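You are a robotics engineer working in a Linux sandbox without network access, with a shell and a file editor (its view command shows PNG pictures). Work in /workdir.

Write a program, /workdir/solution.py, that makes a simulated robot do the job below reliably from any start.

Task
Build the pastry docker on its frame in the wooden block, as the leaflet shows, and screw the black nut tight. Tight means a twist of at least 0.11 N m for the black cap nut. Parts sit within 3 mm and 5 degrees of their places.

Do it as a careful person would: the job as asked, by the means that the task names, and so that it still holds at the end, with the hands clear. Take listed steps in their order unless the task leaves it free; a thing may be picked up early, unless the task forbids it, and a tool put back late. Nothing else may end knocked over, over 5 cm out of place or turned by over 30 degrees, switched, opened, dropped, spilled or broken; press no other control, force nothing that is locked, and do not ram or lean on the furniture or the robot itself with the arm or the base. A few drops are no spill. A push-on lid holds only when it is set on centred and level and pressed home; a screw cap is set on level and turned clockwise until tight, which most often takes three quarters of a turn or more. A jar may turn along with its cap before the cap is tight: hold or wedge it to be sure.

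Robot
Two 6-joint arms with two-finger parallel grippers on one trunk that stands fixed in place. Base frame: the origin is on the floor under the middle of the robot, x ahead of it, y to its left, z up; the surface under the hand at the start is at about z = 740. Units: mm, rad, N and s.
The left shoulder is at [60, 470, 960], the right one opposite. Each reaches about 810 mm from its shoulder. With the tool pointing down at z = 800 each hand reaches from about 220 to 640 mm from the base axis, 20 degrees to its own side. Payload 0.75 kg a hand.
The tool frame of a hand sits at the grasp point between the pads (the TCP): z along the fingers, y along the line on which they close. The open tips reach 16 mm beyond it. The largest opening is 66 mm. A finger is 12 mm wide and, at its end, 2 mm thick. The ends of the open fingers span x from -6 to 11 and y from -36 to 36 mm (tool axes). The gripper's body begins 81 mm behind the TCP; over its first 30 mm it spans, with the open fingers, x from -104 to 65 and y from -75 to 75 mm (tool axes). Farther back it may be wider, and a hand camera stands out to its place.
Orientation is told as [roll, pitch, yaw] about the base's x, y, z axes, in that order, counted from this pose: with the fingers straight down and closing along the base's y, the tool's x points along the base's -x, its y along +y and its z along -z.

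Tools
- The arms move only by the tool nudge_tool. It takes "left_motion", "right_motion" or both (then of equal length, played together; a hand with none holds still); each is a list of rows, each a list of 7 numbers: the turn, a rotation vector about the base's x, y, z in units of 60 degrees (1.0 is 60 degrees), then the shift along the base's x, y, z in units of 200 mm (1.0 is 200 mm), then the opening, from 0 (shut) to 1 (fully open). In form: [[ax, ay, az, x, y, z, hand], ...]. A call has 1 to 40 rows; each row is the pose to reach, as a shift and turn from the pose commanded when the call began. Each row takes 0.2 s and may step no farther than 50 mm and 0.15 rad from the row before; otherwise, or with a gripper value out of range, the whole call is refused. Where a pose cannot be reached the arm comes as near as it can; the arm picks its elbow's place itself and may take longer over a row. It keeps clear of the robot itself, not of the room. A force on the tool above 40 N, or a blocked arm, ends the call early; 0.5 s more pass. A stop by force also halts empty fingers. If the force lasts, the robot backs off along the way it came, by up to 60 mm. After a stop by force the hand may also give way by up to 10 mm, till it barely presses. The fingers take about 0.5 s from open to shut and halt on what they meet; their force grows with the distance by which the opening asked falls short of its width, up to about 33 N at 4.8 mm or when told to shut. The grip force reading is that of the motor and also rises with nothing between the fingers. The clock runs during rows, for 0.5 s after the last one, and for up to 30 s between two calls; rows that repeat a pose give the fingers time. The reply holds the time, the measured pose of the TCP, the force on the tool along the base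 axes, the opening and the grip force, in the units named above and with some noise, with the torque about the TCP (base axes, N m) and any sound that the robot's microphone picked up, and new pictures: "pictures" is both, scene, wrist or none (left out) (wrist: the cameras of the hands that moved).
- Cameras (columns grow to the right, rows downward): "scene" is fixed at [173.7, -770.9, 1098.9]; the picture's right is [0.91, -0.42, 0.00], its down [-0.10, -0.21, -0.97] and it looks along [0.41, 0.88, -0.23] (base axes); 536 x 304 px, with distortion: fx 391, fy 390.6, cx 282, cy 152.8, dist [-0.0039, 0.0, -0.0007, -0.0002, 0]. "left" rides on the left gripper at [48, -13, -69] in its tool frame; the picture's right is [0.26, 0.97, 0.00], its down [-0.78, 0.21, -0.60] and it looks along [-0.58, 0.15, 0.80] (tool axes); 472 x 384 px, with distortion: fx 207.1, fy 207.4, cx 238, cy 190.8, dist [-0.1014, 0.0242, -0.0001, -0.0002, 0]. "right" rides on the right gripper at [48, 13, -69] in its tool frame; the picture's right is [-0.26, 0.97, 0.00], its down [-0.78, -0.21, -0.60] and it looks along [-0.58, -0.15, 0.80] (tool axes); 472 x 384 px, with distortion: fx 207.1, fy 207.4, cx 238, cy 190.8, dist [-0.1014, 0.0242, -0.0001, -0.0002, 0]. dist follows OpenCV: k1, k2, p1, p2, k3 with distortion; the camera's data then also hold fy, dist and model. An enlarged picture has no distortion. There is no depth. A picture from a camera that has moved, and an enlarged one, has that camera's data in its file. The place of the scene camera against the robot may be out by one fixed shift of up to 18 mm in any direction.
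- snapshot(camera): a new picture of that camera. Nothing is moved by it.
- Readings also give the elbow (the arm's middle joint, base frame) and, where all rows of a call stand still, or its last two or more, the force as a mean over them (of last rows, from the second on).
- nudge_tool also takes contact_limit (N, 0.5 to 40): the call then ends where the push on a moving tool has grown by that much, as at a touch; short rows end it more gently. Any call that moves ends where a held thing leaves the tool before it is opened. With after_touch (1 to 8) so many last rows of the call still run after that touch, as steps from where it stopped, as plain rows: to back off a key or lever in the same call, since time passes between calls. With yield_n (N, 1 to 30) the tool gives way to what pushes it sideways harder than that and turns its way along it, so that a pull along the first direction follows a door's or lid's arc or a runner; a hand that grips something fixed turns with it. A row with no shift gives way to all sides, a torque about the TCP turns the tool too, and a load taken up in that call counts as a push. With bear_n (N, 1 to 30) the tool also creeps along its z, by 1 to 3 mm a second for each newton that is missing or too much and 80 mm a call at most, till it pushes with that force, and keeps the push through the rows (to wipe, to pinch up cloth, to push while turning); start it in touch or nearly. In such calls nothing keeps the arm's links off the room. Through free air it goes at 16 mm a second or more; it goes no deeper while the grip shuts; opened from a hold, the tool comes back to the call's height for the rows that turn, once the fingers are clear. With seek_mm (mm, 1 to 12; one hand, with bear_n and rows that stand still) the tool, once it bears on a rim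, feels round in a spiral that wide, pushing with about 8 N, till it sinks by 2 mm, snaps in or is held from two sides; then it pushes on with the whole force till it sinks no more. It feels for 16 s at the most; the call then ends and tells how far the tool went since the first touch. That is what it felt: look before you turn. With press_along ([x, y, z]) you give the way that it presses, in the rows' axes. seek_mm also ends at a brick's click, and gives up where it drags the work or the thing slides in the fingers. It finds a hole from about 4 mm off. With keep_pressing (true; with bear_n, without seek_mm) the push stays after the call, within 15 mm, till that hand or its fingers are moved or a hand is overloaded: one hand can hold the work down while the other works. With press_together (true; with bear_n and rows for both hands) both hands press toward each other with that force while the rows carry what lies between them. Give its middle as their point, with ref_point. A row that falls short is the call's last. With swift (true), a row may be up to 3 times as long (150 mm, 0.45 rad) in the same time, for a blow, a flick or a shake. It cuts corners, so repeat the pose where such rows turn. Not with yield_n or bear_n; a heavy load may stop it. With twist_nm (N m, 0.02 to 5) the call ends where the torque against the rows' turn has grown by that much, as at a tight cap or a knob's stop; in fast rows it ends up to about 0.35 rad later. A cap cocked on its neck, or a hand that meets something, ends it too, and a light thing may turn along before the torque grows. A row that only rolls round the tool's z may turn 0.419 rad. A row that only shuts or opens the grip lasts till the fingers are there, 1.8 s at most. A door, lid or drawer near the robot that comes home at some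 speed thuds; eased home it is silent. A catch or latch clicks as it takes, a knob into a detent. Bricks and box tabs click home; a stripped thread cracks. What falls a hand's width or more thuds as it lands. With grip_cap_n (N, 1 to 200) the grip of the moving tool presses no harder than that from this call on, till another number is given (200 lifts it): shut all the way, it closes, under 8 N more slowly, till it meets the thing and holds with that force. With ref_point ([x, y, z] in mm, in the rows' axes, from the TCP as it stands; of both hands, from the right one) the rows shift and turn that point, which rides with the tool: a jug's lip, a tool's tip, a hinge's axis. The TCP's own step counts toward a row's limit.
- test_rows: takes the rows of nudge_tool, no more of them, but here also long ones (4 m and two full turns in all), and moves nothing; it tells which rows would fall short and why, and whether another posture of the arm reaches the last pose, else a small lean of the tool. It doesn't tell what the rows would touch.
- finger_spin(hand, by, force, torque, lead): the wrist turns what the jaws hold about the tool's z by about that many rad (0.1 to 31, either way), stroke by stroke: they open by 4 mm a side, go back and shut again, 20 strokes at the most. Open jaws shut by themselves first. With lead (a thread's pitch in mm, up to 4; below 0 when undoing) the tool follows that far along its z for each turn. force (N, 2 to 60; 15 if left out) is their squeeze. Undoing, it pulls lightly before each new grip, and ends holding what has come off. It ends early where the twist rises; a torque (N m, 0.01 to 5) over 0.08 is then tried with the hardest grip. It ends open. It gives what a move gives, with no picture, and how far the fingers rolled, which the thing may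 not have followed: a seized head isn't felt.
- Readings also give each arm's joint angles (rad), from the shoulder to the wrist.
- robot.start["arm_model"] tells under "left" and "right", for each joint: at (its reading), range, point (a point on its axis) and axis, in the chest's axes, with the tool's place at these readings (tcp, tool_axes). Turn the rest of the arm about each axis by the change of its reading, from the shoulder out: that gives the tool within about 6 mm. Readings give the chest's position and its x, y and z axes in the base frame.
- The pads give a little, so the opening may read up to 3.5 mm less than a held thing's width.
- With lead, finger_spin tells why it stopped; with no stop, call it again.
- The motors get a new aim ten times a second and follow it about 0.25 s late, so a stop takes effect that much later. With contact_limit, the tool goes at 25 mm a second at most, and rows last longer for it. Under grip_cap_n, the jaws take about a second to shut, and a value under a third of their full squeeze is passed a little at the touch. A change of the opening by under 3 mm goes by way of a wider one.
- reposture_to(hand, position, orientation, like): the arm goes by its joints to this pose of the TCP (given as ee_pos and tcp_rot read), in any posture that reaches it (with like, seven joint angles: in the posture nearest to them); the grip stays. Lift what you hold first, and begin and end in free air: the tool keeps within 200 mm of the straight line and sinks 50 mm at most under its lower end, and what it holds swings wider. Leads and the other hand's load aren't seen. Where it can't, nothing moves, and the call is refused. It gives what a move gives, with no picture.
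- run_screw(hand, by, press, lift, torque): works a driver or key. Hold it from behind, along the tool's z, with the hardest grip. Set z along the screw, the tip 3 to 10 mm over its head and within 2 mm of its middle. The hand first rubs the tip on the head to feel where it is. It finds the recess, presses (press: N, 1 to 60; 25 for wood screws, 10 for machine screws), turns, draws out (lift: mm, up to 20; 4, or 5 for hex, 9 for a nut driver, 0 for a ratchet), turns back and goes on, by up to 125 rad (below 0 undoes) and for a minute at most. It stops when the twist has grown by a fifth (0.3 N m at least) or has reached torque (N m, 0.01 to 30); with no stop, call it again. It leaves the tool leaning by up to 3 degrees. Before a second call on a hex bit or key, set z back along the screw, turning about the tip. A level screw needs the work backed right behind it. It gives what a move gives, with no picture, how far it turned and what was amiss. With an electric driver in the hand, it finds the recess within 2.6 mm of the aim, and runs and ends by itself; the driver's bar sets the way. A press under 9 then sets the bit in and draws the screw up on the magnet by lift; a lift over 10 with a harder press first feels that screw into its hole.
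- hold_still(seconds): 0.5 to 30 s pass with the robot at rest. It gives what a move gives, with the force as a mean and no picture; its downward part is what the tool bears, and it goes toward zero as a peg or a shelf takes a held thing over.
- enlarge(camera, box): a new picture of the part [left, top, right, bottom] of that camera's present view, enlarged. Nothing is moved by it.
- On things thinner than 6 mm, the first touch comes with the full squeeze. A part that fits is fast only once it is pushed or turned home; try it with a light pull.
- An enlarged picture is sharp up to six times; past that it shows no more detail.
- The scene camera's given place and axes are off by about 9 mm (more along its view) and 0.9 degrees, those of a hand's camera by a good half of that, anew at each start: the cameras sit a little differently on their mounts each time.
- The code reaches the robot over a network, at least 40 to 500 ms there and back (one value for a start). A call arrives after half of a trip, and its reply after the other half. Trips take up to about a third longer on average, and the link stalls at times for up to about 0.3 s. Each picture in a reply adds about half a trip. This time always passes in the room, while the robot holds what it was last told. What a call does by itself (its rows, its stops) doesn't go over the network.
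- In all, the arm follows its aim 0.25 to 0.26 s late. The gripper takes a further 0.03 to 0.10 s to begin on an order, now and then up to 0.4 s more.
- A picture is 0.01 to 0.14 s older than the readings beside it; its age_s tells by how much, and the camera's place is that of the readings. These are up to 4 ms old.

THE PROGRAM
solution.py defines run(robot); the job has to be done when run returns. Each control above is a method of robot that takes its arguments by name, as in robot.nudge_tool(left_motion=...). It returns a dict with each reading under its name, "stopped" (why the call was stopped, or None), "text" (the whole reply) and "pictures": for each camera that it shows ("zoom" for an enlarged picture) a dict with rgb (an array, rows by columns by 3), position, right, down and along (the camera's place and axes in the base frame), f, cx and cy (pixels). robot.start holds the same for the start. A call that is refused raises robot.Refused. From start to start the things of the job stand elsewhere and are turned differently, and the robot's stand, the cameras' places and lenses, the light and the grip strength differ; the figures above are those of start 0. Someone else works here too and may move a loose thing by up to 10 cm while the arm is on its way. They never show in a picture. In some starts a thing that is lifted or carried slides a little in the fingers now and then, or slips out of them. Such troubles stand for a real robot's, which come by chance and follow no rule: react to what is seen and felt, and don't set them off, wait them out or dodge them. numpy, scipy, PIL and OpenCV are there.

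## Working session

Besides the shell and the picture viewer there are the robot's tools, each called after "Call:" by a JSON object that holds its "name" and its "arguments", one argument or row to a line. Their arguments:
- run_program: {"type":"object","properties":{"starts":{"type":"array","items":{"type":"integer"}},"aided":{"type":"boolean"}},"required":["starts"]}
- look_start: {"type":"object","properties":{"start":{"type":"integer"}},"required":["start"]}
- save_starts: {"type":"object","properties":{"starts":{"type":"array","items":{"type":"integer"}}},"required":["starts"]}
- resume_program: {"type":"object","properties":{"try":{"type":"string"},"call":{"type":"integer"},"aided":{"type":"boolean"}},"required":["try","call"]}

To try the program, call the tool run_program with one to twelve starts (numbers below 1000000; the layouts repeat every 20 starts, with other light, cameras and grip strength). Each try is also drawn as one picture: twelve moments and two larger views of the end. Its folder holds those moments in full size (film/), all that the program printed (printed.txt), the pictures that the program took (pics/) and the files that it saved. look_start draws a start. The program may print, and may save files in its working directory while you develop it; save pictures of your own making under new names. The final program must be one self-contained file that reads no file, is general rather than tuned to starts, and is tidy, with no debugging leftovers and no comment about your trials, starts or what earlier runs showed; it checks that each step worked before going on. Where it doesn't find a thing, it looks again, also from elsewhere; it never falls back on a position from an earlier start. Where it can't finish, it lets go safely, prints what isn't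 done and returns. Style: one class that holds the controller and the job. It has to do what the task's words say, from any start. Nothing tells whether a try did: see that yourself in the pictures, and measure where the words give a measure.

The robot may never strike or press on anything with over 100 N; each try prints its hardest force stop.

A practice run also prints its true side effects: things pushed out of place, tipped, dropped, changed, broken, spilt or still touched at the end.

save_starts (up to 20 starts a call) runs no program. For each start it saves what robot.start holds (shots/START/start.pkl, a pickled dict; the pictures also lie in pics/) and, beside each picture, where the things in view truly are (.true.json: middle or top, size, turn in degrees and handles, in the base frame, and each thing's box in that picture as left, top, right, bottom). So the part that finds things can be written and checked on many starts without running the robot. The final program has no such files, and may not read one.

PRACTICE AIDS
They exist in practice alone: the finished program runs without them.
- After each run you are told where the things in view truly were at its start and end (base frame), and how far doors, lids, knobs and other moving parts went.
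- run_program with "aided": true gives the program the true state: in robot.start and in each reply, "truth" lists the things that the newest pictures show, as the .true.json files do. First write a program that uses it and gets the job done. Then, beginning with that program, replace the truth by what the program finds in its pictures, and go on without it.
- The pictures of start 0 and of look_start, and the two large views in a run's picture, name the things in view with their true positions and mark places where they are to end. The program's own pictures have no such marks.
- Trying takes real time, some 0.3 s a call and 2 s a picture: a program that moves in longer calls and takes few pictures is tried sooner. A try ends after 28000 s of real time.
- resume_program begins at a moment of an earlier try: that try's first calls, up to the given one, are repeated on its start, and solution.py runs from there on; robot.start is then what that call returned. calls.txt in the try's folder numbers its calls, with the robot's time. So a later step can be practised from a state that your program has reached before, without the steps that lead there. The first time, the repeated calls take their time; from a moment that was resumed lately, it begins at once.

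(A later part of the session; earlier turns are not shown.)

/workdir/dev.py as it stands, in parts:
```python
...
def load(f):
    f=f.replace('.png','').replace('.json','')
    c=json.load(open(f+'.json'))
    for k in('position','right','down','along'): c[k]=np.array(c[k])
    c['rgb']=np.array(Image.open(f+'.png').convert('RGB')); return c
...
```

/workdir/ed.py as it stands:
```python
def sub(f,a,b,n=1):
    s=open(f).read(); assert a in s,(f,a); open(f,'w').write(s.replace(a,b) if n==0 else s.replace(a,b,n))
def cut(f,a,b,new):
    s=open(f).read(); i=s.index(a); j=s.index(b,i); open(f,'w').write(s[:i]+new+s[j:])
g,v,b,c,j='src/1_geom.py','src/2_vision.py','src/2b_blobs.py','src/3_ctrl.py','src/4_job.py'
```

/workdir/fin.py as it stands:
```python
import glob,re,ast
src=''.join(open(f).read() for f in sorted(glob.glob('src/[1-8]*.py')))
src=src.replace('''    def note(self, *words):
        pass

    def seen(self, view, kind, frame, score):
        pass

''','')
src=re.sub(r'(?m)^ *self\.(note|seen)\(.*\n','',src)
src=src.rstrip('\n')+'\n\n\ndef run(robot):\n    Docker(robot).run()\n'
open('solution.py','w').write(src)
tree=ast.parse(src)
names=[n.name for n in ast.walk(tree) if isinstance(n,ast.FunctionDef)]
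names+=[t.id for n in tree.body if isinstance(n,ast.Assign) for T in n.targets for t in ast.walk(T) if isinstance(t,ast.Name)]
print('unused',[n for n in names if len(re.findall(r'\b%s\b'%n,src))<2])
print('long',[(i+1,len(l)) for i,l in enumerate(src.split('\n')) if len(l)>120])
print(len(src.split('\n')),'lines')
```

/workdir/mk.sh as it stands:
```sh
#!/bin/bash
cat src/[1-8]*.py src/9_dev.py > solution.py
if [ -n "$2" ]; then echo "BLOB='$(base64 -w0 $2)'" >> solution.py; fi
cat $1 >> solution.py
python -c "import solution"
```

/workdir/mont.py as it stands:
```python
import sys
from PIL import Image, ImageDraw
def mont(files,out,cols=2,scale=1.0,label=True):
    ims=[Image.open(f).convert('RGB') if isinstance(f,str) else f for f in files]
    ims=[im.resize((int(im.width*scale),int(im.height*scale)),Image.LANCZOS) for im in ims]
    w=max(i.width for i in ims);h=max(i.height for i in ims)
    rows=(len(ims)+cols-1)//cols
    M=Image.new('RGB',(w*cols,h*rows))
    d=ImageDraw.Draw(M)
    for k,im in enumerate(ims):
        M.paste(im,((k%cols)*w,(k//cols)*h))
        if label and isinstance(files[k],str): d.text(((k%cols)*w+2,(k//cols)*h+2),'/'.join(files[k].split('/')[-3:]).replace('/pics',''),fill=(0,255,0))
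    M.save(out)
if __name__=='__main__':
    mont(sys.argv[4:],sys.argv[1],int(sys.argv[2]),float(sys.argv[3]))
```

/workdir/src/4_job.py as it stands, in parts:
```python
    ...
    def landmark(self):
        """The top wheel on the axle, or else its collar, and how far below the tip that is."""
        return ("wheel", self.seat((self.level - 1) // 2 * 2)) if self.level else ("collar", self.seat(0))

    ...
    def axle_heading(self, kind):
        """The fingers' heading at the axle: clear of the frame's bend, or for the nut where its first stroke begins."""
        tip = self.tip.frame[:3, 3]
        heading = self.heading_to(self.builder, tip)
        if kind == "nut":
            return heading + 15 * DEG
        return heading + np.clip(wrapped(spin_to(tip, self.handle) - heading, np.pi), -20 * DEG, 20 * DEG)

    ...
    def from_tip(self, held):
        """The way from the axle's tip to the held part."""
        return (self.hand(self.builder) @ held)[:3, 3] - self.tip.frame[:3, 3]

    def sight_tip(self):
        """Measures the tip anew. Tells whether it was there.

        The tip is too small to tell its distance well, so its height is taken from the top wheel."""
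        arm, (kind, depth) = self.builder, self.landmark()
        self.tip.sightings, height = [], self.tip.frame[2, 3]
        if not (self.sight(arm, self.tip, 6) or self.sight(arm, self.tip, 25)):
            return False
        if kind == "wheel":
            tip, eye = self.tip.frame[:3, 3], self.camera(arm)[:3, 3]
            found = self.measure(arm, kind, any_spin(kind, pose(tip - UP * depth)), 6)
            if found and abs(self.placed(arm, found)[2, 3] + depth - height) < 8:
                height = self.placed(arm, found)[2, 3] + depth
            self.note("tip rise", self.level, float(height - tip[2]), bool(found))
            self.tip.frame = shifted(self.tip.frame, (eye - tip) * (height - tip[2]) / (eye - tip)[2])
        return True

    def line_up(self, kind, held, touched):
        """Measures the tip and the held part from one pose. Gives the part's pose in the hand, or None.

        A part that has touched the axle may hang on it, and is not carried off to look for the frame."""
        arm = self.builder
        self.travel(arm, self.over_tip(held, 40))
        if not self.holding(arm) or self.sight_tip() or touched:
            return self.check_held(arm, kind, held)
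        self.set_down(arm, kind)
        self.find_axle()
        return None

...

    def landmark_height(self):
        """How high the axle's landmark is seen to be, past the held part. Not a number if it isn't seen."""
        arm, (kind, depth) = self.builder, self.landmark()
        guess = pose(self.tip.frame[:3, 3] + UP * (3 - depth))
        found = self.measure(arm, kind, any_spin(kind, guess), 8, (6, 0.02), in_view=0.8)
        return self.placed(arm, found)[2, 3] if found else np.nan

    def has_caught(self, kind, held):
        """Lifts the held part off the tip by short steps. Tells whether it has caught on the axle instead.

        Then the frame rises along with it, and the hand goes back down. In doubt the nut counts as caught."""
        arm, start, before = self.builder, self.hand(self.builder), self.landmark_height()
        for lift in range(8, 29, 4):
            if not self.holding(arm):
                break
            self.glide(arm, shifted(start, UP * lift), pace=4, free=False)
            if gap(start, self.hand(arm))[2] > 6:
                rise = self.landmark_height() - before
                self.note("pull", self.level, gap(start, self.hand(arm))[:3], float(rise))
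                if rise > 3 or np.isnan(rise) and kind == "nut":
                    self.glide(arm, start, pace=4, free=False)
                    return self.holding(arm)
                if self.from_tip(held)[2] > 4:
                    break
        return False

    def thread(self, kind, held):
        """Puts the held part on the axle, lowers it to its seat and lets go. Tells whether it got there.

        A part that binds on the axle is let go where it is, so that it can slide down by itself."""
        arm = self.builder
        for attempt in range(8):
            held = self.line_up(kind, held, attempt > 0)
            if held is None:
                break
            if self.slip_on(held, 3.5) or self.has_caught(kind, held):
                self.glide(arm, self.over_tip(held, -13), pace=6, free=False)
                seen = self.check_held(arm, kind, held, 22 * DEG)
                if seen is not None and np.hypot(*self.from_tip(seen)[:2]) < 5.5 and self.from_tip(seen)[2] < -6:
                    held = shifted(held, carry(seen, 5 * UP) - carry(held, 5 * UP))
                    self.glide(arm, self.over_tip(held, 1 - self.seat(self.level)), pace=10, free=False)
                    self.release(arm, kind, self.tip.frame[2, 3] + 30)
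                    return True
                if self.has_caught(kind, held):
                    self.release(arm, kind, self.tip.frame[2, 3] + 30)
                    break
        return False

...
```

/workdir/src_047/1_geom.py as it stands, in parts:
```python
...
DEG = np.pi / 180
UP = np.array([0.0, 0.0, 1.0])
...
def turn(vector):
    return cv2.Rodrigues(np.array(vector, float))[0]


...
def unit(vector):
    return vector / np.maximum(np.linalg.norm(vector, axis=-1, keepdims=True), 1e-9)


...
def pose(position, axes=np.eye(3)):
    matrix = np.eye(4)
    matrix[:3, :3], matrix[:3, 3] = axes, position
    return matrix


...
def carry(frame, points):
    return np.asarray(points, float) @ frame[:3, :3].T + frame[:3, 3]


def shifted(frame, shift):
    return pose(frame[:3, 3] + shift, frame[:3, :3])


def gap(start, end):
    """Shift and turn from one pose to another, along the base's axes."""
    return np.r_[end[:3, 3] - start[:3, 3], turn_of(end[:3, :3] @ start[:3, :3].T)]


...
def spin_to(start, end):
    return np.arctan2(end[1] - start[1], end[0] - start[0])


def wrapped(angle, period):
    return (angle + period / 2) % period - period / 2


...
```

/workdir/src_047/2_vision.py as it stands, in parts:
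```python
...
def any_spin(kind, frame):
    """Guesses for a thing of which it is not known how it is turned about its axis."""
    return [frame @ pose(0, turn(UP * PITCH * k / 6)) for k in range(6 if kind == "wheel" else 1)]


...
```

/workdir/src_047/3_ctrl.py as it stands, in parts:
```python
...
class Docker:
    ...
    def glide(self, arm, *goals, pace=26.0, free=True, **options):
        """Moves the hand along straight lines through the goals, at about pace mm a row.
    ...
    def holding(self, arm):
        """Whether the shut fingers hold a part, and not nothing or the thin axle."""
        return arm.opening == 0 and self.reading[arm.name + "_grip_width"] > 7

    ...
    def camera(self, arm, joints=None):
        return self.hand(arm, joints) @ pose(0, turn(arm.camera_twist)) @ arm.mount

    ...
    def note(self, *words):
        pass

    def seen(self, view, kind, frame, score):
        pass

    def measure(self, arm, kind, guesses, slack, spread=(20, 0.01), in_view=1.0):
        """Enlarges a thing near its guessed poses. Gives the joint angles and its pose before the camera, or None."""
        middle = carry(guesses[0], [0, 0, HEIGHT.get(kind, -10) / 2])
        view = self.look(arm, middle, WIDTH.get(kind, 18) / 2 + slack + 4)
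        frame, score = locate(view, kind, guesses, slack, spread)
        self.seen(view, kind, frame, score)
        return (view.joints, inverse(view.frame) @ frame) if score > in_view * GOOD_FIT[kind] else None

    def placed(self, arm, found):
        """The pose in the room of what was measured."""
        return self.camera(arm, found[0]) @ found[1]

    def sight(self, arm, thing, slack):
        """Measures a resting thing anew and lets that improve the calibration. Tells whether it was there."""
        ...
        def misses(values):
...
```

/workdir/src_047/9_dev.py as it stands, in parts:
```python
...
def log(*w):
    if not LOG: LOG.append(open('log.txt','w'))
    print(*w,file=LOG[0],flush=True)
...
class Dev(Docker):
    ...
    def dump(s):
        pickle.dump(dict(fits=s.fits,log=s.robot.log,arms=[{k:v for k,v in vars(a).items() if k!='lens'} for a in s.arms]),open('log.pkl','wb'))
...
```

```bash
cd /workdir; ls runs | grep ^048; python - <<'E'
import pickle
L=pickle.load(open('runs/048_start84/log.pkl','rb'))['log']
for e in L[417:434]:
    if 'left_ee_pos' in e[3]: print(e[0],e[1],e[3]['left_ee_pos'],e[3]['left_tcp_rot'],e[3]['left_grip_width'],e[3]['left_wrist_force'],e[3]['left_torque'])
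    else: print(e[0],e[1])
E
cd runs/048_start84; python ../../mont.py ../../m.png 3 1 fit_422_wheel.jpg fit_427_wheel.jpg fit_434_spacer.jpg
```

```text
048_start100
048_start12
048_start35
048_start84
418 nudge_tool [541.4, 69.4, 888.4] [-0.038, -0.408, -1.026] 17.8 [0.7, -1.3, 1.5] [0.01, 0.01, 0.02]
419 nudge_tool [542.2, 69.7, 881.3] [-0.036, -0.41, -1.026] 17.8 [1.1, -1.0, 1.1] [0.01, 0.03, 0.01]
420 nudge_tool [541.6, 70.0, 875.1] [-0.038, -0.408, -1.026] 17.8 [1.9, -1.3, 1.4] [0.03, 0.01, 0.05]
421 nudge_tool [537.8, 70.3, 870.1] [0.218, -0.384, -1.115] 17.8 [3.8, -2.1, -0.5] [-0.1, 0.25, 0.02]
422 enlarge
423 nudge_tool [534.2, 69.4, 872.2] [0.204, -0.372, -1.112] 17.8 [-1.1, 1.0, -4.5] [-0.07, 0.02, -0.01]
424 nudge_tool [534.4, 69.6, 874.8] [0.206, -0.367, -1.117] 17.8 [1.3, -3.1, -4.3] [-0.03, 0.1, 0.01]
425 reposture_to [534.7, 69.4, 874.8] [0.204, -0.37, -1.11] 17.8 [2.4, -2.7, 0.7] [-0.01, 0.03, 0.01]
426 nudge_tool [536.7, 69.3, 887.8] [0.218, -0.387, -1.115] 17.8 [2.5, -2.4, -0.6] [0.02, 0.09, 0.01]
427 enlarge
428 nudge_tool [540.4, 70.4, 883.3] [0.227, -0.41, -1.106] 17.8 [-2.7, 1.3, 7.9] [0.05, 0.23, -0.01]
429 nudge_tool [540.0, 70.3, 873.1] [-0.043, -0.403, -1.012] 17.8 [-3.9, 2.7, -0.8] [0.01, -0.04, 0.04]
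430 enlarge
431 nudge_tool [544.6, 71.2, 865.2] [-0.04, -0.423, -1.007] 17.8 [-2.0, 1.7, 11.1] [0.2, 0.16, 0.01]
432 nudge_tool [544.6, 71.1, 865.3] [-0.04, -0.423, -1.007] 35.0 [-0.8, 0.6, 1.0] [-0.03, -0.03, 0.04]
433 nudge_tool [544.1, 73.4, 910.0] [-0.044, -0.415, -0.995] 35.0 [-0.2, -0.8, -2.3] [-0.04, 0.0, -0.02]
434 enlarge
```

View /workdir/m.png

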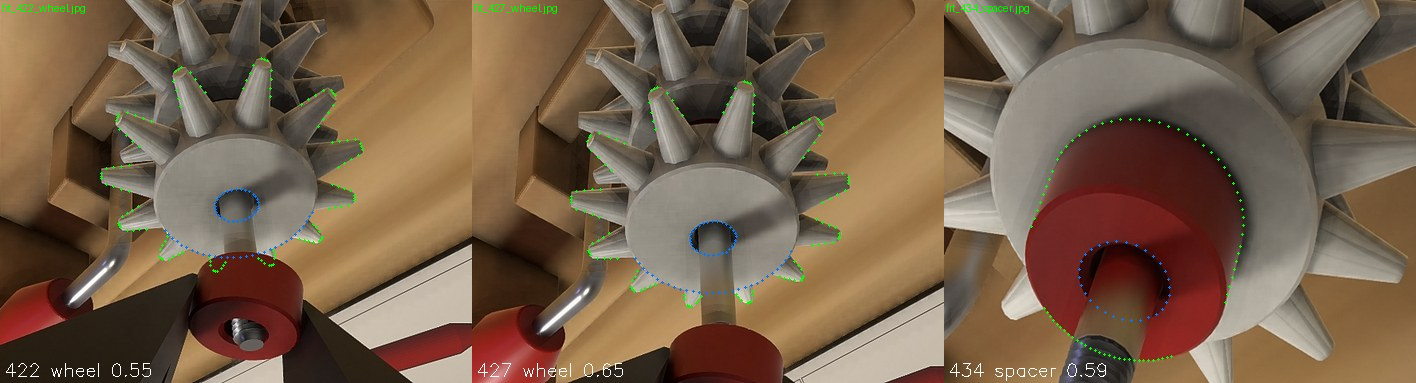

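```bash
cd /workdir; for s in 100 84 35 12; do echo == $s; awk '/LEVEL 2/{exit} 1' runs/048_start$s/log.txt | grep -E "seen (tip|collar)|tip rise|LEVEL" | python -c "
import sys,re
for l in sys.stdin:
    m=re.search(r'seen (\w+) \[(.*?)\].*score (.*)',l)
    if m: z=float(m[2].split()[2]); print(m[1][0],round(z+(81.5 if m[1]=='collar' else 0),1),'(%s)'%m[3],end='; ')
    elif 'rise' in l: print('W',round(z+float(l.split()[-2]),1),end='; ')
    else: print('|',end=' ')
"; echo; awk '/MODE 6 0/{p=1} /LEVEL 7/{exit} p' runs/048_start$s/log.txt | grep "seen wheel" | sed -E 's/.*\[ *[0-9.]+ +[0-9.]+ +([0-9.]+) *\] axis.*score (.*)/\1:\2/' | head -12 | tr '\n' ' '; echo; done
python - <<'E'
import glob,re,numpy as np
R=[]
for f in glob.glob('runs/0[34]*/log.txt'):
    c=t=None
    for l in open(f):
        m=re.search(r'seen (tip|collar) \[(.*?)\].*score (.*)',l)
        if m:
            z=float(m[2].split()[2])
            if m[1]=='collar' and c is None: c=z+81.5
        if 'LEVEL 1' in l: t=z
        if 'tip rise 1' in l and t and c: w=z+float(l.split()[-2]); R.append((c-w,t-w)); break
R=np.array(R); print(len(R),R.mean(0),R.std(0),R.min(0),R.max(0))
E
```

```text
== 100
c 867.6 (0.84); t 867.5 (0.9); t 867.8 (0.89); c 868.0 (0.84); c 868.0 (0.86); t 867.3 (0.89); c 868.0 (0.78); c 868.1 (0.81); c 868.4 (0.78); t 867.7 (0.9); | t 867.8 (0.9); W 868.4; t 867.6 (0.88); W 868.5; t 867.8 (0.93); W 868.5; 
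826.48:0.51 826.72:0.53 826.81:0.5 908.31:0.63 742.1:0.71 742.88:0.74 766.83:0.71 827.2:0.49 907.78:0.59 825.75:0.28 826.35:0.35 826.82:0.44 
== 84
c 867.5 (0.84); t 867.2 (0.79); t 867.6 (0.9); c 867.8 (0.66); c 867.6 (0.65); t 868.1 (0.79); c 867.4 (0.85); c 867.5 (0.79); t 867.6 (0.87); c 867.4 (0.77); c 867.7 (0.74); t 867.9 (0.82); c 867.4 (0.76); c 867.5 (0.66); t 867.5 (0.88); | t 867.6 (0.82); W 868.2; t 867.9 (0.82); W 868.0; t 867.2 (0.82); W 868.1; 

== 35
c 865.8 (0.71); t 863.5 (0.79); t 865.9 (0.73); c 867.0 (0.75); c 866.8 (0.68); c 866.8 (0.8); t 865.9 (0.79); c 867.6 (0.75); c 867.9 (0.75); c 867.4 (0.62); t 865.8 (0.88); c 867.0 (0.72); c 866.8 (0.71); t 865.5 (0.78); | t 866.6 (0.76); W 867.7; t 866.4 (0.73); W 867.9; t 866.4 (0.72); W 867.8; 
825.13:0.42 836.08:0.1 835.98:0.15 835.59:0.17 741.29:0.57 741.35:0.53 
== 12
c 867.1 (0.78); t 865.9 (0.83); t 866.8 (0.8); c 867.5 (0.84); c 867.9 (0.8); t 867.2 (0.8); c 868.8 (0.91); c 868.6 (0.87); t 867.0 (0.88); | t 867.0 (0.83); W 868.3; t 867.4 (0.87); W 868.2; t 867.3 (0.9); W 868.4; 
826.95:0.33 827.07:0.42 827.26:0.47 827.23:0.54 907.95:0.61 826.44:0.24 826.68:0.4 826.7:0.5 831.96:0.12 834.12:0.11 835.55:0.11 743.86:0.7 
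42 [-10.04642857  -9.78952381] [21.94303836 21.92365997] [-74.03 -73.12] [0.57 0.56]
```

```bash
cd /workdir; cat > /tmp/e.py <<'E'
import sys; sys.path.insert(0,'/workdir')
from ed import *
cut(j,'    def landmark_height(self):','    def thread(',
'''    def has_caught(self, kind, held):
        """Lifts the held part off the tip by short steps. Tells whether it has caught on the axle instead.

        Then it holds the hand back or the frame begins to rise, and the hand goes back down. In doubt, a nut has."""
        arm, start, before = self.builder, self.hand(self.builder), np.nan_to_num(self.landmark_rise())
        for lift in range(5, 29, 3):
            held_back = self.glide(arm, shifted(start, UP * lift), pace=3, free=False)
            if not self.holding(arm):
                break
            risen, rise = gap(start, self.hand(arm))[2], self.landmark_rise() - before
            self.note("pull", self.level, lift, float(risen), float(rise))
            if held_back or lift - risen > 9 or rise > 2 or np.isnan(rise) and kind == "nut":
                self.glide(arm, start, pace=4, free=False)
                return True
            if risen > 5 and self.from_tip(held)[2] > 3:
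                break
        return False

''')
cut(j,'    def sight_tip(self):','    def line_up(',
'''    def landmark_rise(self):
        """How far above its expected height the axle's landmark is seen. Not a number if it isn't seen."""
        arm, (kind, depth) = self.builder, self.landmark()
        place = self.tip.frame[:3, 3] - UP * depth
        found = self.measure(arm, kind, any_spin(kind, pose(place)), 7, (12, 0.02), in_view=0.8)
        return self.placed(arm, found)[2, 3] - place[2] if found else np.nan

    def sight_tip(self):
        """Measures the tip anew. Tells whether it was there.

        The tip is too small to tell its distance well, so its height is taken from the landmark."""
        arm, height = self.builder, self.tip.frame[2, 3]
        self.tip.sightings = []
        if not (self.sight(arm, self.tip, 6) or self.sight(arm, self.tip, 25)):
            return False
        sight_line = gap(self.tip.frame, self.camera(arm))[:3]
        self.tip.frame = shifted(self.tip.frame, sight_line * (height - self.tip.frame[2, 3]) / sight_line[2])
        rise = self.landmark_rise()
        self.note("tip rise", self.level, float(rise))
        if abs(rise) < 8:
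            self.tip.frame = shifted(self.tip.frame, sight_line * rise / sight_line[2])
        return True

''')
E
python /tmp/e.py; grep -n -A4 "^def gap" src/1_geom.py
cat > x19.py <<'E'
class X(Dev):
    """Per part: one cocked on the tip and called a miss; the nut first misses."""
    tries={}
    def slip_on(s,held,enough):
        k=s.tries[s.level]=s.tries.get(s.level,-1)+1
        rng=np.random.default_rng(s.robot.n+int(abs(s.robot.start['left_ee_pos'][0])*10)); arm=s.builder
        s.note('MODE',s.level,k)
        if k==0 and s.level==7:
            a=rng.uniform(0,6.28); d=rng.uniform(1.5,2.5)*np.array([np.cos(a),np.sin(a),0])
            keep=s.tip.frame; s.tip.frame=shifted(keep,d)
            ok=super().slip_on(held,enough); s.tip.frame=keep
            s.note('MODE biased',d,ok)
            return ok
        ok=super().slip_on(held,enough)
        if k==0 and ok and s.level in (0,1,4,5,6):
            hand=s.hand(arm); mid=carry(hand@held,3*UP); a=rng.uniform(0,6.28)
            out=unit(np.r_[hand[:2,2],0]); R=turn(out*rng.choice([-1,1])*rng.uniform(12,20)*DEG)
            s.glide(arm,shifted(pose(mid,R)@pose(-mid)@hand,[3*np.cos(a),3*np.sin(a),-3]),pace=14,free=False)
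            s.note('MODE cocked'); s.from_tip(held)
            return False
        return ok
    def nut_is_on(s,held):
        s.n_on=getattr(s,'n_on',0)+1
        on=super().nut_is_on(held)
        if on and abs(wrapped(spin_to((0,0),s.hand(s.builder)[:3,2])-s.axle_heading('nut'),2*np.pi))>0.5:
            s.note('MODE nut pulled',s.has_caught('nut',held))
        return on
def run(robot):
    d=X(robot)
    try: d.run()
    finally: d.dump()
E
./mk.sh x19.py
```

```text
101:def gap(start, end):
102-    """Shift and turn from one pose to another, along the base's axes."""
103-    return np.r_[end[:3, 3] - start[:3, 3], turn_of(end[:3, :3] @ start[:3, :3].T)]
104-
105-
```

Call:
{"name": "run_program", "arguments": {
  "starts": [100,84,12,17,5,86],
  "aided": true
}}

```text
start 100: the program ran to its end; ended at 853 s after 532 calls; force stops 0; side effects: none; picture: runs/049_start100/film.png
truly, at the start (base frame, mm): spiked wheel middle [507.0, 216.0, 754.0], turned -91.0 degrees; red spacer middle [632.0, -216.0, 754.0], turned -93.0 degrees; spiked wheel middle [517.0, -220.0, 754.0], turned -81.0 degrees; red spacer middle [620.0, 209.0, 754.0], turned -91.0 degrees; spiked wheel middle [617.0, 296.0, 754.0], turned -71.0 degrees; red spacer middle [507.0, -308.0, 754.0], turned -93.0 degrees; spiked wheel middle [618.0, -305.0, 754.0], turned -86.0 degrees; black cap nut middle [512.0, 304.0, 757.0], turned -91.0 degrees; docker frame middle [536.0, -13.0, 817.0], turned -90.0 degrees; wooden assembly block middle [536.0, 0.0, 783.0], turned -90.0 degrees; yellow cutting board middle [570.0, -263.0, 744.0], turned -93.0 degrees; yellow cutting board middle [566.0, 255.0, 744.0], turned -91.0 degrees
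truly, at the end (base frame, mm): spiked wheel middle [534.0, 64.0, 789.0], turned -118.0 degrees; red spacer middle [534.0, 64.0, 839.0], turned -63.0 degrees; spiked wheel middle [534.0, 64.0, 829.0], turned -60.0 degrees; red spacer middle [534.0, 64.0, 799.0], turned -130.0 degrees; spiked wheel middle [534.0, 64.0, 809.0], turned -119.0 degrees; red spacer middle [534.0, 64.0, 819.0], turned -57.0 degrees; spiked wheel middle [534.0, 64.0, 849.0], turned -31.0 degrees; black cap nut middle [534.0, 64.0, 864.0], turned -99.0 degrees; yellow cutting board middle [565.0, 253.0, 744.0], turned -92.0 degrees; yellow cutting board middle [570.0, -263.0, 744.0], turned -93.0 degrees; docker frame middle [534.0, -15.0, 817.0], turned -90.0 degrees
The nut bears a twist of 0.22 N m.
The docker is built and its nut is tight.

start 84: the program ran to its end; ended at 865 s after 557 calls; force stops 0; side effects: none; picture: runs/049_start84/film.png
truly, at the start (base frame, mm): spiked wheel middle [507.0, 217.0, 754.0], turned -94.0 degrees; red spacer middle [627.0, -182.0, 754.0], turned -90.0 degrees; spiked wheel middle [512.0, -192.0, 754.0], turned -78.0 degrees; red spacer middle [619.0, 205.0, 754.0], turned -94.0 degrees; spiked wheel middle [620.0, 292.0, 754.0], turned -74.0 degrees; red spacer middle [507.0, -280.0, 754.0], turned -90.0 degrees; spiked wheel middle [617.0, -272.0, 754.0], turned -83.0 degrees; black cap nut middle [515.0, 305.0, 757.0], turned -94.0 degrees; docker frame middle [536.0, -13.0, 817.0], turned -90.0 degrees; yellow cutting board middle [567.0, -232.0, 744.0], turned -90.0 degrees; wooden assembly block middle [536.0, 0.0, 783.0], turned -90.0 degrees; yellow cutting board middle [567.0, 253.0, 744.0], turned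 -94.0 degrees
truly, at the end (base frame, mm): spiked wheel middle [542.0, 62.0, 789.0], turned -122.0 degrees; red spacer middle [543.0, 61.0, 839.0], turned 84.0 degrees; spiked wheel middle [543.0, 61.0, 829.0], turned -91.0 degrees; red spacer middle [543.0, 62.0, 799.0], turned -135.0 degrees; spiked wheel middle [543.0, 61.0, 809.0], turned -121.0 degrees; spiked wheel middle [543.0, 62.0, 849.0], turned -29.0 degrees; black cap nut middle [543.0, 62.0, 864.0], turned -100.0 degrees; yellow cutting board middle [565.0, 248.0, 744.0], turned -95.0 degrees; yellow cutting board middle [567.0, -232.0, 744.0], turned -90.0 degrees; docker frame middle [538.0, -16.0, 817.0], turned -93.0 degrees; wooden assembly block middle [539.0, -4.0, 783.0], turned -93.0 degrees
The nut bears a twist of 0.21 N m.
The docker is built and its nut is tight.

start 12: the program ran to its end; ended at 900 s after 563 calls; force stops 0; side effects: none; picture: runs/049_start12/film.png
truly, at the start (base frame, mm): spiked wheel middle [508.0, 210.0, 754.0], turned -90.0 degrees; red spacer middle [625.0, -179.0, 754.0], turned -88.0 degrees; spiked wheel middle [510.0, -193.0, 754.0], turned -76.0 degrees; red spacer middle [621.0, 205.0, 754.0], turned -90.0 degrees; spiked wheel middle [616.0, 292.0, 754.0], turned -70.0 degrees; red spacer middle [509.0, -281.0, 754.0], turned -88.0 degrees; spiked wheel middle [618.0, -269.0, 754.0], turned -81.0 degrees; black cap nut middle [511.0, 298.0, 757.0], turned -90.0 degrees; docker frame middle [536.0, -13.0, 817.0], turned -90.0 degrees; yellow cutting board middle [567.0, -231.0, 744.0], turned -88.0 degrees; wooden assembly block middle [536.0, 0.0, 783.0], turned -90.0 degrees
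truly, at the end (base frame, mm): spiked wheel middle [544.0, 65.0, 789.0], turned -124.0 degrees; red spacer middle [545.0, 65.0, 839.0], turned -67.0 degrees; spiked wheel middle [544.0, 65.0, 829.0], turned -93.0 degrees; red spacer middle [544.0, 65.0, 799.0], turned -130.0 degrees; spiked wheel middle [544.0, 66.0, 809.0], turned -123.0 degrees; red spacer middle [544.0, 65.0, 819.0], turned -59.0 degrees; spiked wheel middle [545.0, 65.0, 849.0], turned -33.0 degrees; black cap nut middle [545.0, 65.0, 864.0], turned -98.0 degrees; yellow cutting board middle [565.0, 247.0, 744.0], turned -90.0 degrees; yellow cutting board middle [566.0, -230.0, 744.0], turned -87.0 degrees; docker frame middle [537.0, -13.0, 817.0], turned -96.0 degrees; wooden assembly block middle [538.0, 0.0, 783.0], turned -95.0 degrees
The nut bears a twist of 0.26 N m.
The docker is built and its nut is tight.

start 17: the program ran to its end; ended at 1053 s after 595 calls; force stops 0; side effects: none; picture: runs/049_start17/film.png
truly, at the start (base frame, mm): spiked wheel middle [508.0, 210.0, 754.0], turned -90.0 degrees; red spacer middle [629.0, -202.0, 754.0], turned -88.0 degrees; spiked wheel middle [515.0, -216.0, 754.0], turned -76.0 degrees; red spacer middle [621.0, 205.0, 754.0], turned -90.0 degrees; spiked wheel middle [616.0, 292.0, 754.0], turned -70.0 degrees; red spacer middle [513.0, -304.0, 754.0], turned -88.0 degrees; spiked wheel middle [622.0, -293.0, 754.0], turned -81.0 degrees; black cap nut middle [511.0, 298.0, 757.0], turned -90.0 degrees; docker frame middle [536.0, -13.0, 817.0], turned -90.0 degrees; yellow cutting board middle [566.0, 250.0, 744.0], turned -90.0 degrees; yellow cutting board middle [571.0, -254.0, 744.0], turned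 -88.0 degrees; wooden assembly block middle [536.0, 0.0, 783.0], turned -90.0 degrees
truly, at the end (base frame, mm): spiked wheel middle [544.0, 60.0, 789.0], turned -125.0 degrees; red spacer middle [544.0, 60.0, 839.0], turned -48.0 degrees; spiked wheel middle [544.0, 60.0, 829.0], turned -33.0 degrees; red spacer middle [545.0, 60.0, 799.0], turned -131.0 degrees; spiked wheel middle [544.0, 60.0, 809.0], turned -125.0 degrees; red spacer middle [544.0, 60.0, 819.0], turned -56.0 degrees; spiked wheel middle [544.0, 60.0, 849.0], turned -33.0 degrees; black cap nut middle [544.0, 61.0, 864.0], turned -100.0 degrees; yellow cutting board middle [566.0, 249.0, 744.0], turned -90.0 degrees; yellow cutting board middle [571.0, -254.0, 744.0], turned -88.0 degrees; docker frame middle [537.0, -18.0, 817.0], turned -96.0 degrees; wooden assembly block middle [538.0, -5.0, 783.0], turned -96.0 degrees
The nut bears a twist of 0.23 N m.
The docker is built and its nut is tight.

start 5: the program ran to its end; ended at 1109 s after 651 calls; force stops 0; side effects: none; picture: runs/049_start5/film.png
truly, at the start (base frame, mm): spiked wheel middle [511.0, 197.0, 754.0], turned -89.0 degrees; red spacer middle [625.0, -182.0, 754.0], turned -85.0 degrees; spiked wheel middle [511.0, -202.0, 754.0], turned -73.0 degrees; red spacer middle [624.0, 195.0, 754.0], turned -89.0 degrees; spiked wheel middle [617.0, 282.0, 754.0], turned -69.0 degrees; red spacer middle [513.0, -290.0, 754.0], turned -85.0 degrees; spiked wheel middle [622.0, -273.0, 754.0], turned -78.0 degrees; black cap nut middle [512.0, 285.0, 757.0], turned -89.0 degrees; docker frame middle [536.0, -13.0, 817.0], turned -90.0 degrees; yellow cutting board middle [569.0, -237.0,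 744.0], turned -85.0 degrees; wooden assembly block middle [536.0, 0.0, 783.0], turned -90.0 degrees; yellow cutting board middle [568.0, 238.0, 744.0], turned -89.0 degrees
truly, at the end (base frame, mm): spiked wheel middle [542.0, 62.0, 789.0], turned -124.0 degrees; red spacer middle [543.0, 62.0, 839.0], turned -62.0 degrees; spiked wheel middle [543.0, 62.0, 829.0], turned -92.0 degrees; spiked wheel middle [542.0, 62.0, 809.0], turned -124.0 degrees; red spacer middle [543.0, 62.0, 819.0], turned -54.0 degrees; spiked wheel middle [544.0, 62.0, 849.0], turned -32.0 degrees; black cap nut middle [544.0, 61.0, 864.0], turned -106.0 degrees; yellow cutting board middle [569.0, -237.0, 744.0], turned -85.0 degrees; yellow cutting board middle [568.0, 238.0, 744.0], turned -89.0 degrees; docker frame middle [537.0, -17.0, 817.0], turned -94.0 degrees; wooden assembly block middle [537.0, -4.0, 783.0], turned -93.0 degrees
The nut bears a twist of 0.29 N m.
The docker is built and its nut is tight.

start 86: the program ran to its end; ended at 1002 s after 559 calls; force stops 0; side effects: none; picture: runs/049_start86/film.png
truly, at the start (base frame, mm): spiked wheel middle [509.0, 214.0, 754.0], turned -89.0 degrees; red spacer middle [626.0, -200.0, 754.0], turned -90.0 degrees; spiked wheel middle [511.0, -210.0, 754.0], turned -78.0 degrees; red spacer middle [622.0, 211.0, 754.0], turned -89.0 degrees; spiked wheel middle [615.0, 298.0, 754.0], turned -69.0 degrees; red spacer middle [506.0, -298.0, 754.0], turned -90.0 degrees; spiked wheel middle [616.0, -290.0, 754.0], turned -83.0 degrees; black cap nut middle [510.0, 302.0, 757.0], turned -89.0 degrees; docker frame middle [536.0, -13.0, 817.0], turned -90.0 degrees; wooden assembly block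 middle [536.0, 0.0, 783.0], turned -90.0 degrees; yellow cutting board middle [566.0, -250.0, 744.0], turned -90.0 degrees; yellow cutting board middle [566.0, 255.0, 744.0], turned -89.0 degrees
truly, at the end (base frame, mm): spiked wheel middle [537.0, 65.0, 789.0], turned -124.0 degrees; red spacer middle [538.0, 65.0, 839.0], turned -63.0 degrees; spiked wheel middle [538.0, 65.0, 829.0], turned -63.0 degrees; red spacer middle [537.0, 65.0, 799.0], turned -137.0 degrees; spiked wheel middle [537.0, 65.0, 809.0], turned -121.0 degrees; red spacer middle [538.0, 65.0, 819.0], turned -60.0 degrees; spiked wheel middle [538.0, 65.0, 849.0], turned -33.0 degrees; black cap nut middle [538.0, 65.0, 864.0], turned -97.0 degrees; yellow cutting board middle [566.0, -250.0, 744.0], turned -90.0 degrees; yellow cutting board middle [566.0, 255.0, 744.0], turned -89.0 degrees; docker frame middle [534.0, -13.0, 817.0], turned -92.0 degrees; wooden assembly block middle [535.0, 0.0, 783.0], turned -92.0 degrees
The nut bears a twist of 0.20 N m.
The docker is built and its nut is tight.
```

```bash
cd /workdir; for s in 100 84 12 17 5 86; do echo == $s; grep -E "\] pull|MODE [0-9]|nut pulled|STOPPED.*left the tool" runs/049_start$s/log.txt | sed -E 's/^\[([0-9]+) [0-9]+s\] //' | awk '/nut pulled/{printf "=>%s ",$4;next} /STOPPED/{printf "DROP ";next} /MODE/{printf "| L%s.%s ",$2,$3;next}{printf "%s:%.0f/%s ",$3,$4,($5=="nan"?"nan":sprintf("%.1f",$5))}'; echo; grep "tip rise" runs/049_start$s/log.txt | awk '{printf "%s:%s ",$5,$6}'; echo; done
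```

```text
== 100
DROP | L0.0 5:1/0.5 8:2/0.6 11:4/2.1 | L1.0 5:2/-0.3 8:7/-0.1 11:10/-0.2 14:8/-0.3 17:14/-0.2 | L1.1 | L2.0 | L3.0 | L4.0 5:-0/0.1 8:3/2.8 | L5.0 5:1/1.0 8:1/0.1 11:3/1.9 14:5/3.1 DROP | L6.0 5:0/nan 8:0/1.8 11:5/nan 14:11/2.0 17:13/2.0 | L6.1 | L7.0 5:-0/0.1 8:3/nan =>True 
0:0.25 1:0.94 1:0.12 2:0.07 3:-0.47 4:-0.23 5:0.29 6:-0.1 6:-0.37 7:-0.14 
== 84
| L0.0 5:2/-0.1 8:5/0.1 11:7/0.1 14:7/-0.3 17:16/-0.3 | L0.1 | L1.0 5:2/1.8 8:9/0.2 11:11/0.1 14:13/0.1 | L1.1 | L2.0 | L3.0 | L4.0 5:3/-0.0 8:6/0.1 | L4.1 5:5/0.1 | L4.2 DROP | L5.0 5:1/0.9 8:3/3.1 | L6.0 5:2/0.0 8:3/-0.1 11:6/-0.2 14:8/-1.0 17:9/-0.1 20:14/-0.3 | L6.1 | L7.0 5:4/0.2 8:4/0.2 11:12/0.3 | L7.1 5:7/-0.2 | L7.2 5:2/2.5 =>True 
0:0.23 0:0.37 1:0.08 1:0.25 2:0.13 3:0.24 4:-0.14 4:-0.15 4:0.1 5:-0.02 6:-0.15 6:-0.29 7:-0.72 7:-0.52 7:0.48 
== 12
| L0.0 5:7/-0.0 8:4/-0.1 11:10/-0.2 14:9/-0.1 17:14/-0.2 | L0.1 | L1.0 5:6/0.3 8:12/0.2 | L1.1 | L2.0 | L3.0 | L4.0 5:3/0.1 8:7/-0.0 11:10/-0.1 14:12/-0.1 | L4.1 | L5.0 5:4/-0.3 8:2/-0.2 11:8/-0.1 14:11/-0.2 17:10/-0.0 20:18/-0.0 | L5.1 | L6.0 5:2/1.3 8:7/0.2 11:7/-0.1 14:9/-0.3 | L6.1 | L7.0 5:5/0.2 8:5/-0.0 | L7.1 5:3/2.2 =>True 
0:0.82 0:-0.19 1:1.17 1:0.12 2:0.74 3:0.55 4:-0.33 4:0.3 5:0.34 5:0.1 6:-0.38 6:0.1 6:-0.21 7:0.33 7:-0.23 
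== 17
| L0.0 5:0/0.8 8:2/1.4 11:8/nan 14:8/7.7 | L1.0 5:3/0.2 8:11/0.1 11:9/0.1 14:15/0.1 | L1.1 DROP | L2.0 | L3.0 5:0/0.1 8:5/0.1 11:10/-0.0 | L3.1 5:4/0.3 8:5/0.3 | L3.2 | L4.0 5:-0/3.7 5:-1/0.6 8:5/0.4 11:9/-0.0 DROP | L4.1 | L5.0 5:1/0.4 8:8/0.2 11:8/0.1 14:15/-0.0 | L5.1 | L6.0 5:6/0.3 | L6.1 | L7.0 5:1/nan =>True 
0:0.51 1:1.16 1:0.14 2:0.69 3:-0.26 3:0.32 3:-0.24 4:-0.4 4:0.01 4:-0.03 5:0.36 5:0.02 6:-0.64 6:0.34 7:-0.32 
== 5
| L0.0 5:4/-0.8 8:6/-0.5 11:7/-0.7 14:13/-0.7 | L0.1 | L1.0 5:2/-0.2 8:6/-0.2 11:10/-0.2 14:10/-0.2 17:13/-0.2 | L1.1 | L2.0 | L3.0 | L4.0 5:1/1.6 8:2/1.8 11:2/2.2 | L5.0 5:1/0.2 8:4/-0.0 11:8/0.2 14:9/0.2 17:13/0.2 20:15/0.1 | L5.1 | L6.0 5:1/nan 8:2/nan 11:12/nan 14:11/-0.3 17:14/-0.4 20:16/-0.4 23:19/-0.4 | L6.1 | L7.0 5:4/0.1 8:5/-0.0 11:11/0.0 =>False | L7.1 5:0/nan =>True 
0:2.49 0:-0.42 1:1.87 1:-0.22 2:0.81 3:-0.1 4:0.38 5:0.6 5:-0.1 6:0.28 6:-0.15 7:-0.31 7:0.55 
== 86
| L0.0 5:5/-0.0 8:5/0.1 11:10/-0.2 14:11/-0.0 17:14/0.4 | L0.1 | L1.0 5:7/-0.0 8:9/0.0 11:12/0.1 14:16/-0.1 | L1.1 | L2.0 | L3.0 | L4.0 5:3/-0.1 8:6/-0.1 11:8/-0.1 14:11/0.0 17:14/-0.1 | L4.1 | L5.0 5:2/0.2 8:7/0.1 11:9/0.4 14:12/0.3 17:15/0.1 | L5.1 DROP | L6.0 5:4/-0.3 8:3/nan 11:11/-0.8 14:10/-0.7 17:12/-0.5 20:14/-0.6 | L6.1 | L7.0 5:2/nan =>True 
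0:1.73 0:0.8 1:0.33 1:-0.05 2:-0.19 3:-0.0 4:-0.2 4:0.14 5:-0.09 5:0.29 6:-0.14 6:-0.1 7:-0.42 
```

```bash
cd /workdir; F=""; for s in 100 17 5 86; do for n in $(grep -E "pull [07] .*nan" runs/049_start$s/log.txt | sed -E 's/^\[([0-9]+) .*/\1/'); do m=$((n-2)); grep -E "^\[($m|$n) " runs/049_start$s/log.txt | grep -E "seen|TRUE" | cut -c1-120; F="$F $(ls runs/049_start$s/fit_$(printf %03d $m)_*) $(ls runs/049_start$s/fit_$(printf %03d $n)_*)"; done; done; python mont.py m.png 4 0.75 $F; sed -n '/^def locate/,/^def [a-z_]*(/p' src/2_vision.py | head -50
```

```text
[406 590s] seen wheel [530.51  61.69 844.69] axis [0.8 0. ] score 0.3
[406 590s]    TRUE spiked wheel [533.0, 69.0, 849.0] tilt 1 yaw -29.0
[408 592s] seen wheel [531.49  59.16 844.9 ] axis [ 0.54 -1.22] score 0.25
[408 592s]    TRUE spiked wheel [533.0, 68.0, 851.0] tilt 1 yaw -29.0
[67 104s] seen collar [532.66  68.85 785.22] axis [1.46 0.08] score 0.62
[69 107s] seen collar [532.71  69.99 790.1 ] axis [0.36 0.25] score 0.39
[469 760s] seen wheel [539.35  71.33 844.79] axis [ 1.01 -0.08] score 0.3
[469 760s]    TRUE spiked wheel [542.0, 68.0, 849.0] tilt 1 yaw -29.0
[471 763s] seen wheel [538.37  72.36 846.45] axis [0.84 0.12] score 0.28
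[471 763s]    TRUE spiked wheel [541.0, 69.0, 850.0] tilt 1 yaw -28.0
[508 805s] seen wheel [527.89  38.9  842.06] axis [ 1.54 -1.13] score 0.26
[508 805s]    TRUE spiked wheel [537.0, 66.0, 849.0] tilt 0 yaw -25.0
[510 808s] seen wheel [528.57  40.66 842.88] axis [-0.22 -0.81] score 0.25
[510 808s]    TRUE spiked wheel [537.0, 67.0, 849.0] tilt 0 yaw -25.0
[423 685s] seen wheel [541.53  67.63 847.18] axis [-0.28  0.11] score 0.25
[423 685s]    TRUE spiked wheel [535.0, 66.0, 849.0] tilt 0 yaw -30.0
[425 688s] seen wheel [540.82  68.8  849.13] axis [-0.09  0.42] score 0.3
[425 688s]    TRUE spiked wheel [535.0, 67.0, 851.0] tilt 0 yaw -30.0
def locate(view, kind, guesses, slack, spread):
    """Finds a thing near one of its guessed poses in an enlarged picture. Gives its pose and the fit's score."""
    if kind == "nut":
        view = SimpleNamespace(**{**vars(view), "rgb": np.sqrt(255 * view.rgb)})
    eye = view.frame[:3, 3]
    depths = np.linspace(-0.18, 0.18, 13) if kind == "fingers" else (-0.06, -0.03, 0.0, 0.03, 0.06)
    starts = search_outline(view, kind, [shifted(guess, (guess[:3, 3] - eye) * depth)
                                         for guess in guesses for depth in depths], slack)
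    fits = [fit_outline(view, kind, start, max(guesses, key=lambda guess: guess[:3, 2] @ start[:3, 2]), spread)
            for start in starts[:3] + guesses[:1]]
    return max(fits, key=lambda fit: fit[1])


def any_spin(kind, frame):
```

View /workdir/m.png

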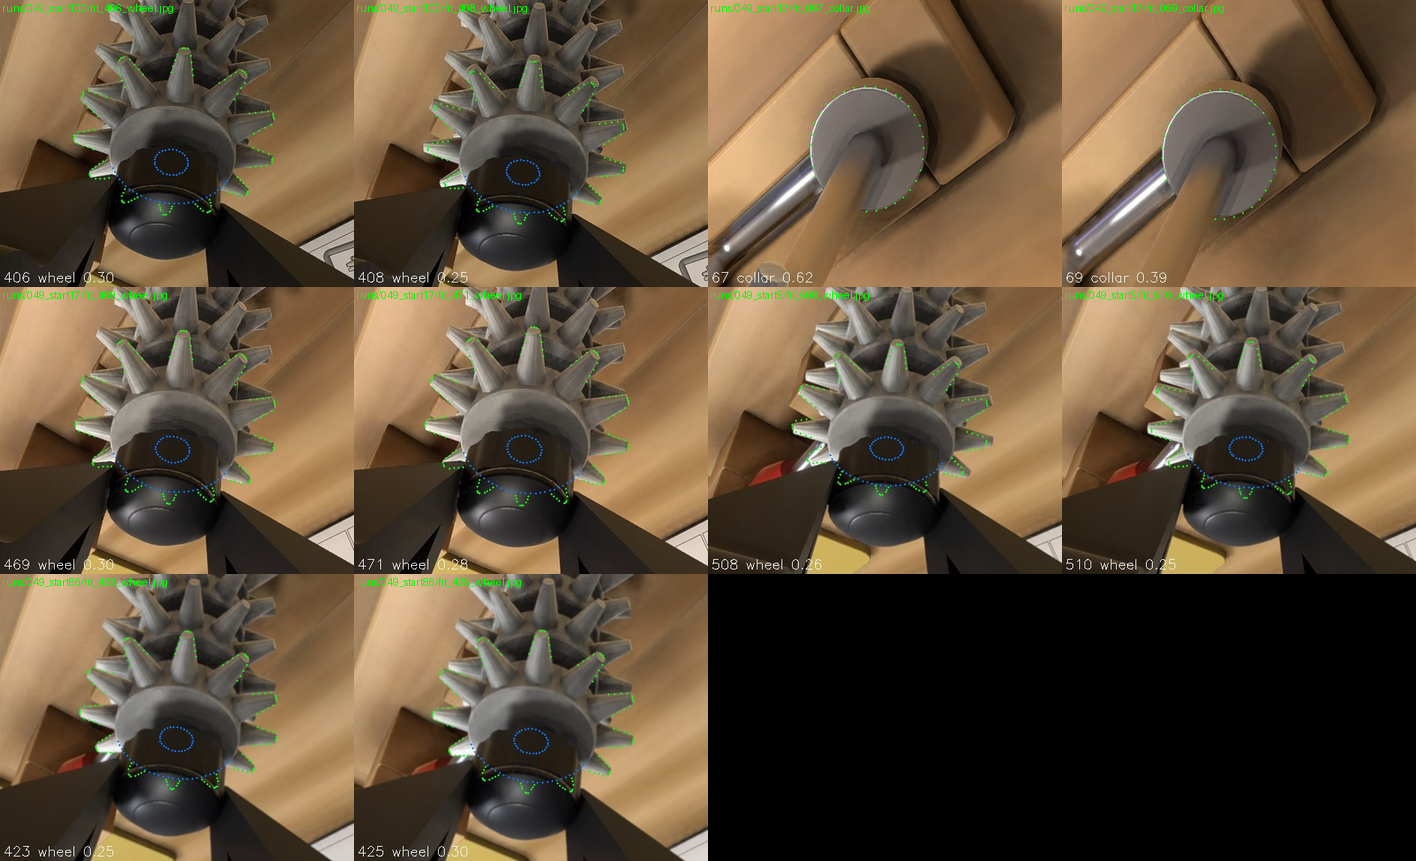

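```bash
cd /workdir; python - <<'E'
from ed import *
sub(j,'(12, 0.02), in_view=0.8)','(12, 0.02), in_view=0.7)')
sub(j,'rise > 2 or np.isnan(rise) and kind == "nut":','rise > 2 or kind == "nut" and risen > 5 and np.isnan(rise):')
E
python fin.py && python -c "import solution" && cp solution.py cand_050.py && rm -rf src_050 && cp -r src src_050; diff final_047.py solution.py
```

```text
unused ['__init__']
long []
1412 lines
1138a1139,1145
>     def landmark_rise(self):
>         """How far above its expected height the axle's landmark is seen. Not a number if it isn't seen."""
>         arm, (kind, depth) = self.builder, self.landmark()
>         place = self.tip.frame[:3, 3] - UP * depth
>         found = self.measure(arm, kind, any_spin(kind, pose(place)), 7, (12, 0.02), in_view=0.7)
>         return self.placed(arm, found)[2, 3] - place[2] if found else np.nan
> 
1142,1144c1149,1151
<         The tip is too small to tell its distance well, so its height is taken from the top wheel."""
<         arm, (kind, depth) = self.builder, self.landmark()
<         self.tip.sightings, height = [], self.tip.frame[2, 3]
---
>         The tip is too small to tell its distance well, so its height is taken from the landmark."""
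>         arm, height = self.builder, self.tip.frame[2, 3]
>         self.tip.sightings = []
1147,1152c1154,1158
<         if kind == "wheel":
<             tip, eye = self.tip.frame[:3, 3], self.camera(arm)[:3, 3]
<             found = self.measure(arm, kind, any_spin(kind, pose(tip - UP * depth)), 6)
<             if found and abs(self.placed(arm, found)[2, 3] + depth - height) < 8:
<                 height = self.placed(arm, found)[2, 3] + depth
<             self.tip.frame = shifted(self.tip.frame, (eye - tip) * (height - tip[2]) / (eye - tip)[2])
---
>         sight_line = gap(self.tip.frame, self.camera(arm))[:3]
>         self.tip.frame = shifted(self.tip.frame, sight_line * (height - self.tip.frame[2, 3]) / sight_line[2])
>         rise = self.landmark_rise()
>         if abs(rise) < 8:
>             self.tip.frame = shifted(self.tip.frame, sight_line * rise / sight_line[2])
1187a1194,1210
>     def has_caught(self, kind, held):
>         """Lifts the held part off the tip by short steps. Tells whether it has caught on the axle instead.
> 
>         Then it holds the hand back or the frame begins to rise, and the hand goes back down. In doubt, a nut has."""
>         arm, start, before = self.builder, self.hand(self.builder), np.nan_to_num(self.landmark_rise())
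>         for lift in range(5, 29, 3):
>             held_back = self.glide(arm, shifted(start, UP * lift), pace=3, free=False)
>             if not self.holding(arm):
>                 break
>             risen, rise = gap(start, self.hand(arm))[2], self.landmark_rise() - before
>             if held_back or lift - risen > 9 or rise > 2 or kind == "nut" and risen > 5 and np.isnan(rise):
>                 self.glide(arm, start, pace=4, free=False)
>                 return True
>             if risen > 5 and self.from_tip(held)[2] > 3:
>                 break
>         return False
> 
1189c1212,1214
<         """Puts the held part on the axle, lowers it to its seat and lets go. Tells whether it got there."""
---
>         """Puts the held part on the axle, lowers it to its seat and lets go. Tells whether it got there.
> 
>         A part that binds on the axle is let go where it is, so that it can slide down by itself."""
1195c1220
<             if self.slip_on(held, 3.5):
---
>             if self.slip_on(held, 3.5) or self.has_caught(kind, held):
1202a1228,1230
>                 if self.has_caught(kind, held):
>                     self.release(arm, kind, self.tip.frame[2, 3] + 30)
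>                     break
1254,1258c1282,1283
<         """Whether the held nut has sunk over the tip, or else proves to have caught its thread higher up.
< 
<         That is tried by a slight lift. Unless the top wheel is seen to stay behind, the hand goes back down."""
<         arm, (kind, depth) = self.builder, self.landmark()
<         seen, start = self.check_held(arm, "nut", held, 20 * DEG), self.hand(arm)
---
>         """Whether the held nut has sunk over the tip, or else proves to have caught its thread higher up."""
>         seen = self.check_held(self.builder, "nut", held, 20 * DEG)
1260,1271c1285,1286
<         if not self.holding(arm) or way[2] < -2.2 and np.hypot(*way[:2]) < 5:
<             return self.holding(arm)
<         for lift in (7, 10, 13):
<             self.glide(arm, shifted(start, UP * lift), pace=4, free=False)
<             if gap(start, self.hand(arm))[2] > 6:
<                 break
<         place = self.tip.frame[:3, 3] - UP * depth
<         found = self.measure(arm, kind, any_spin(kind, pose(place + UP * 3)), 8, (6, 0.02), in_view=0.8)
<         caught = found is None or np.linalg.norm(self.placed(arm, found)[:3, 3] - place) > 3.3
<         if caught:
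<             self.glide(arm, start, pace=4, free=False)
<         return caught
---
>         sunk = way[2] < -2.2 and np.hypot(*way[:2]) < 5
>         return self.holding(self.builder) and (sunk or self.has_caught("nut", held))
```

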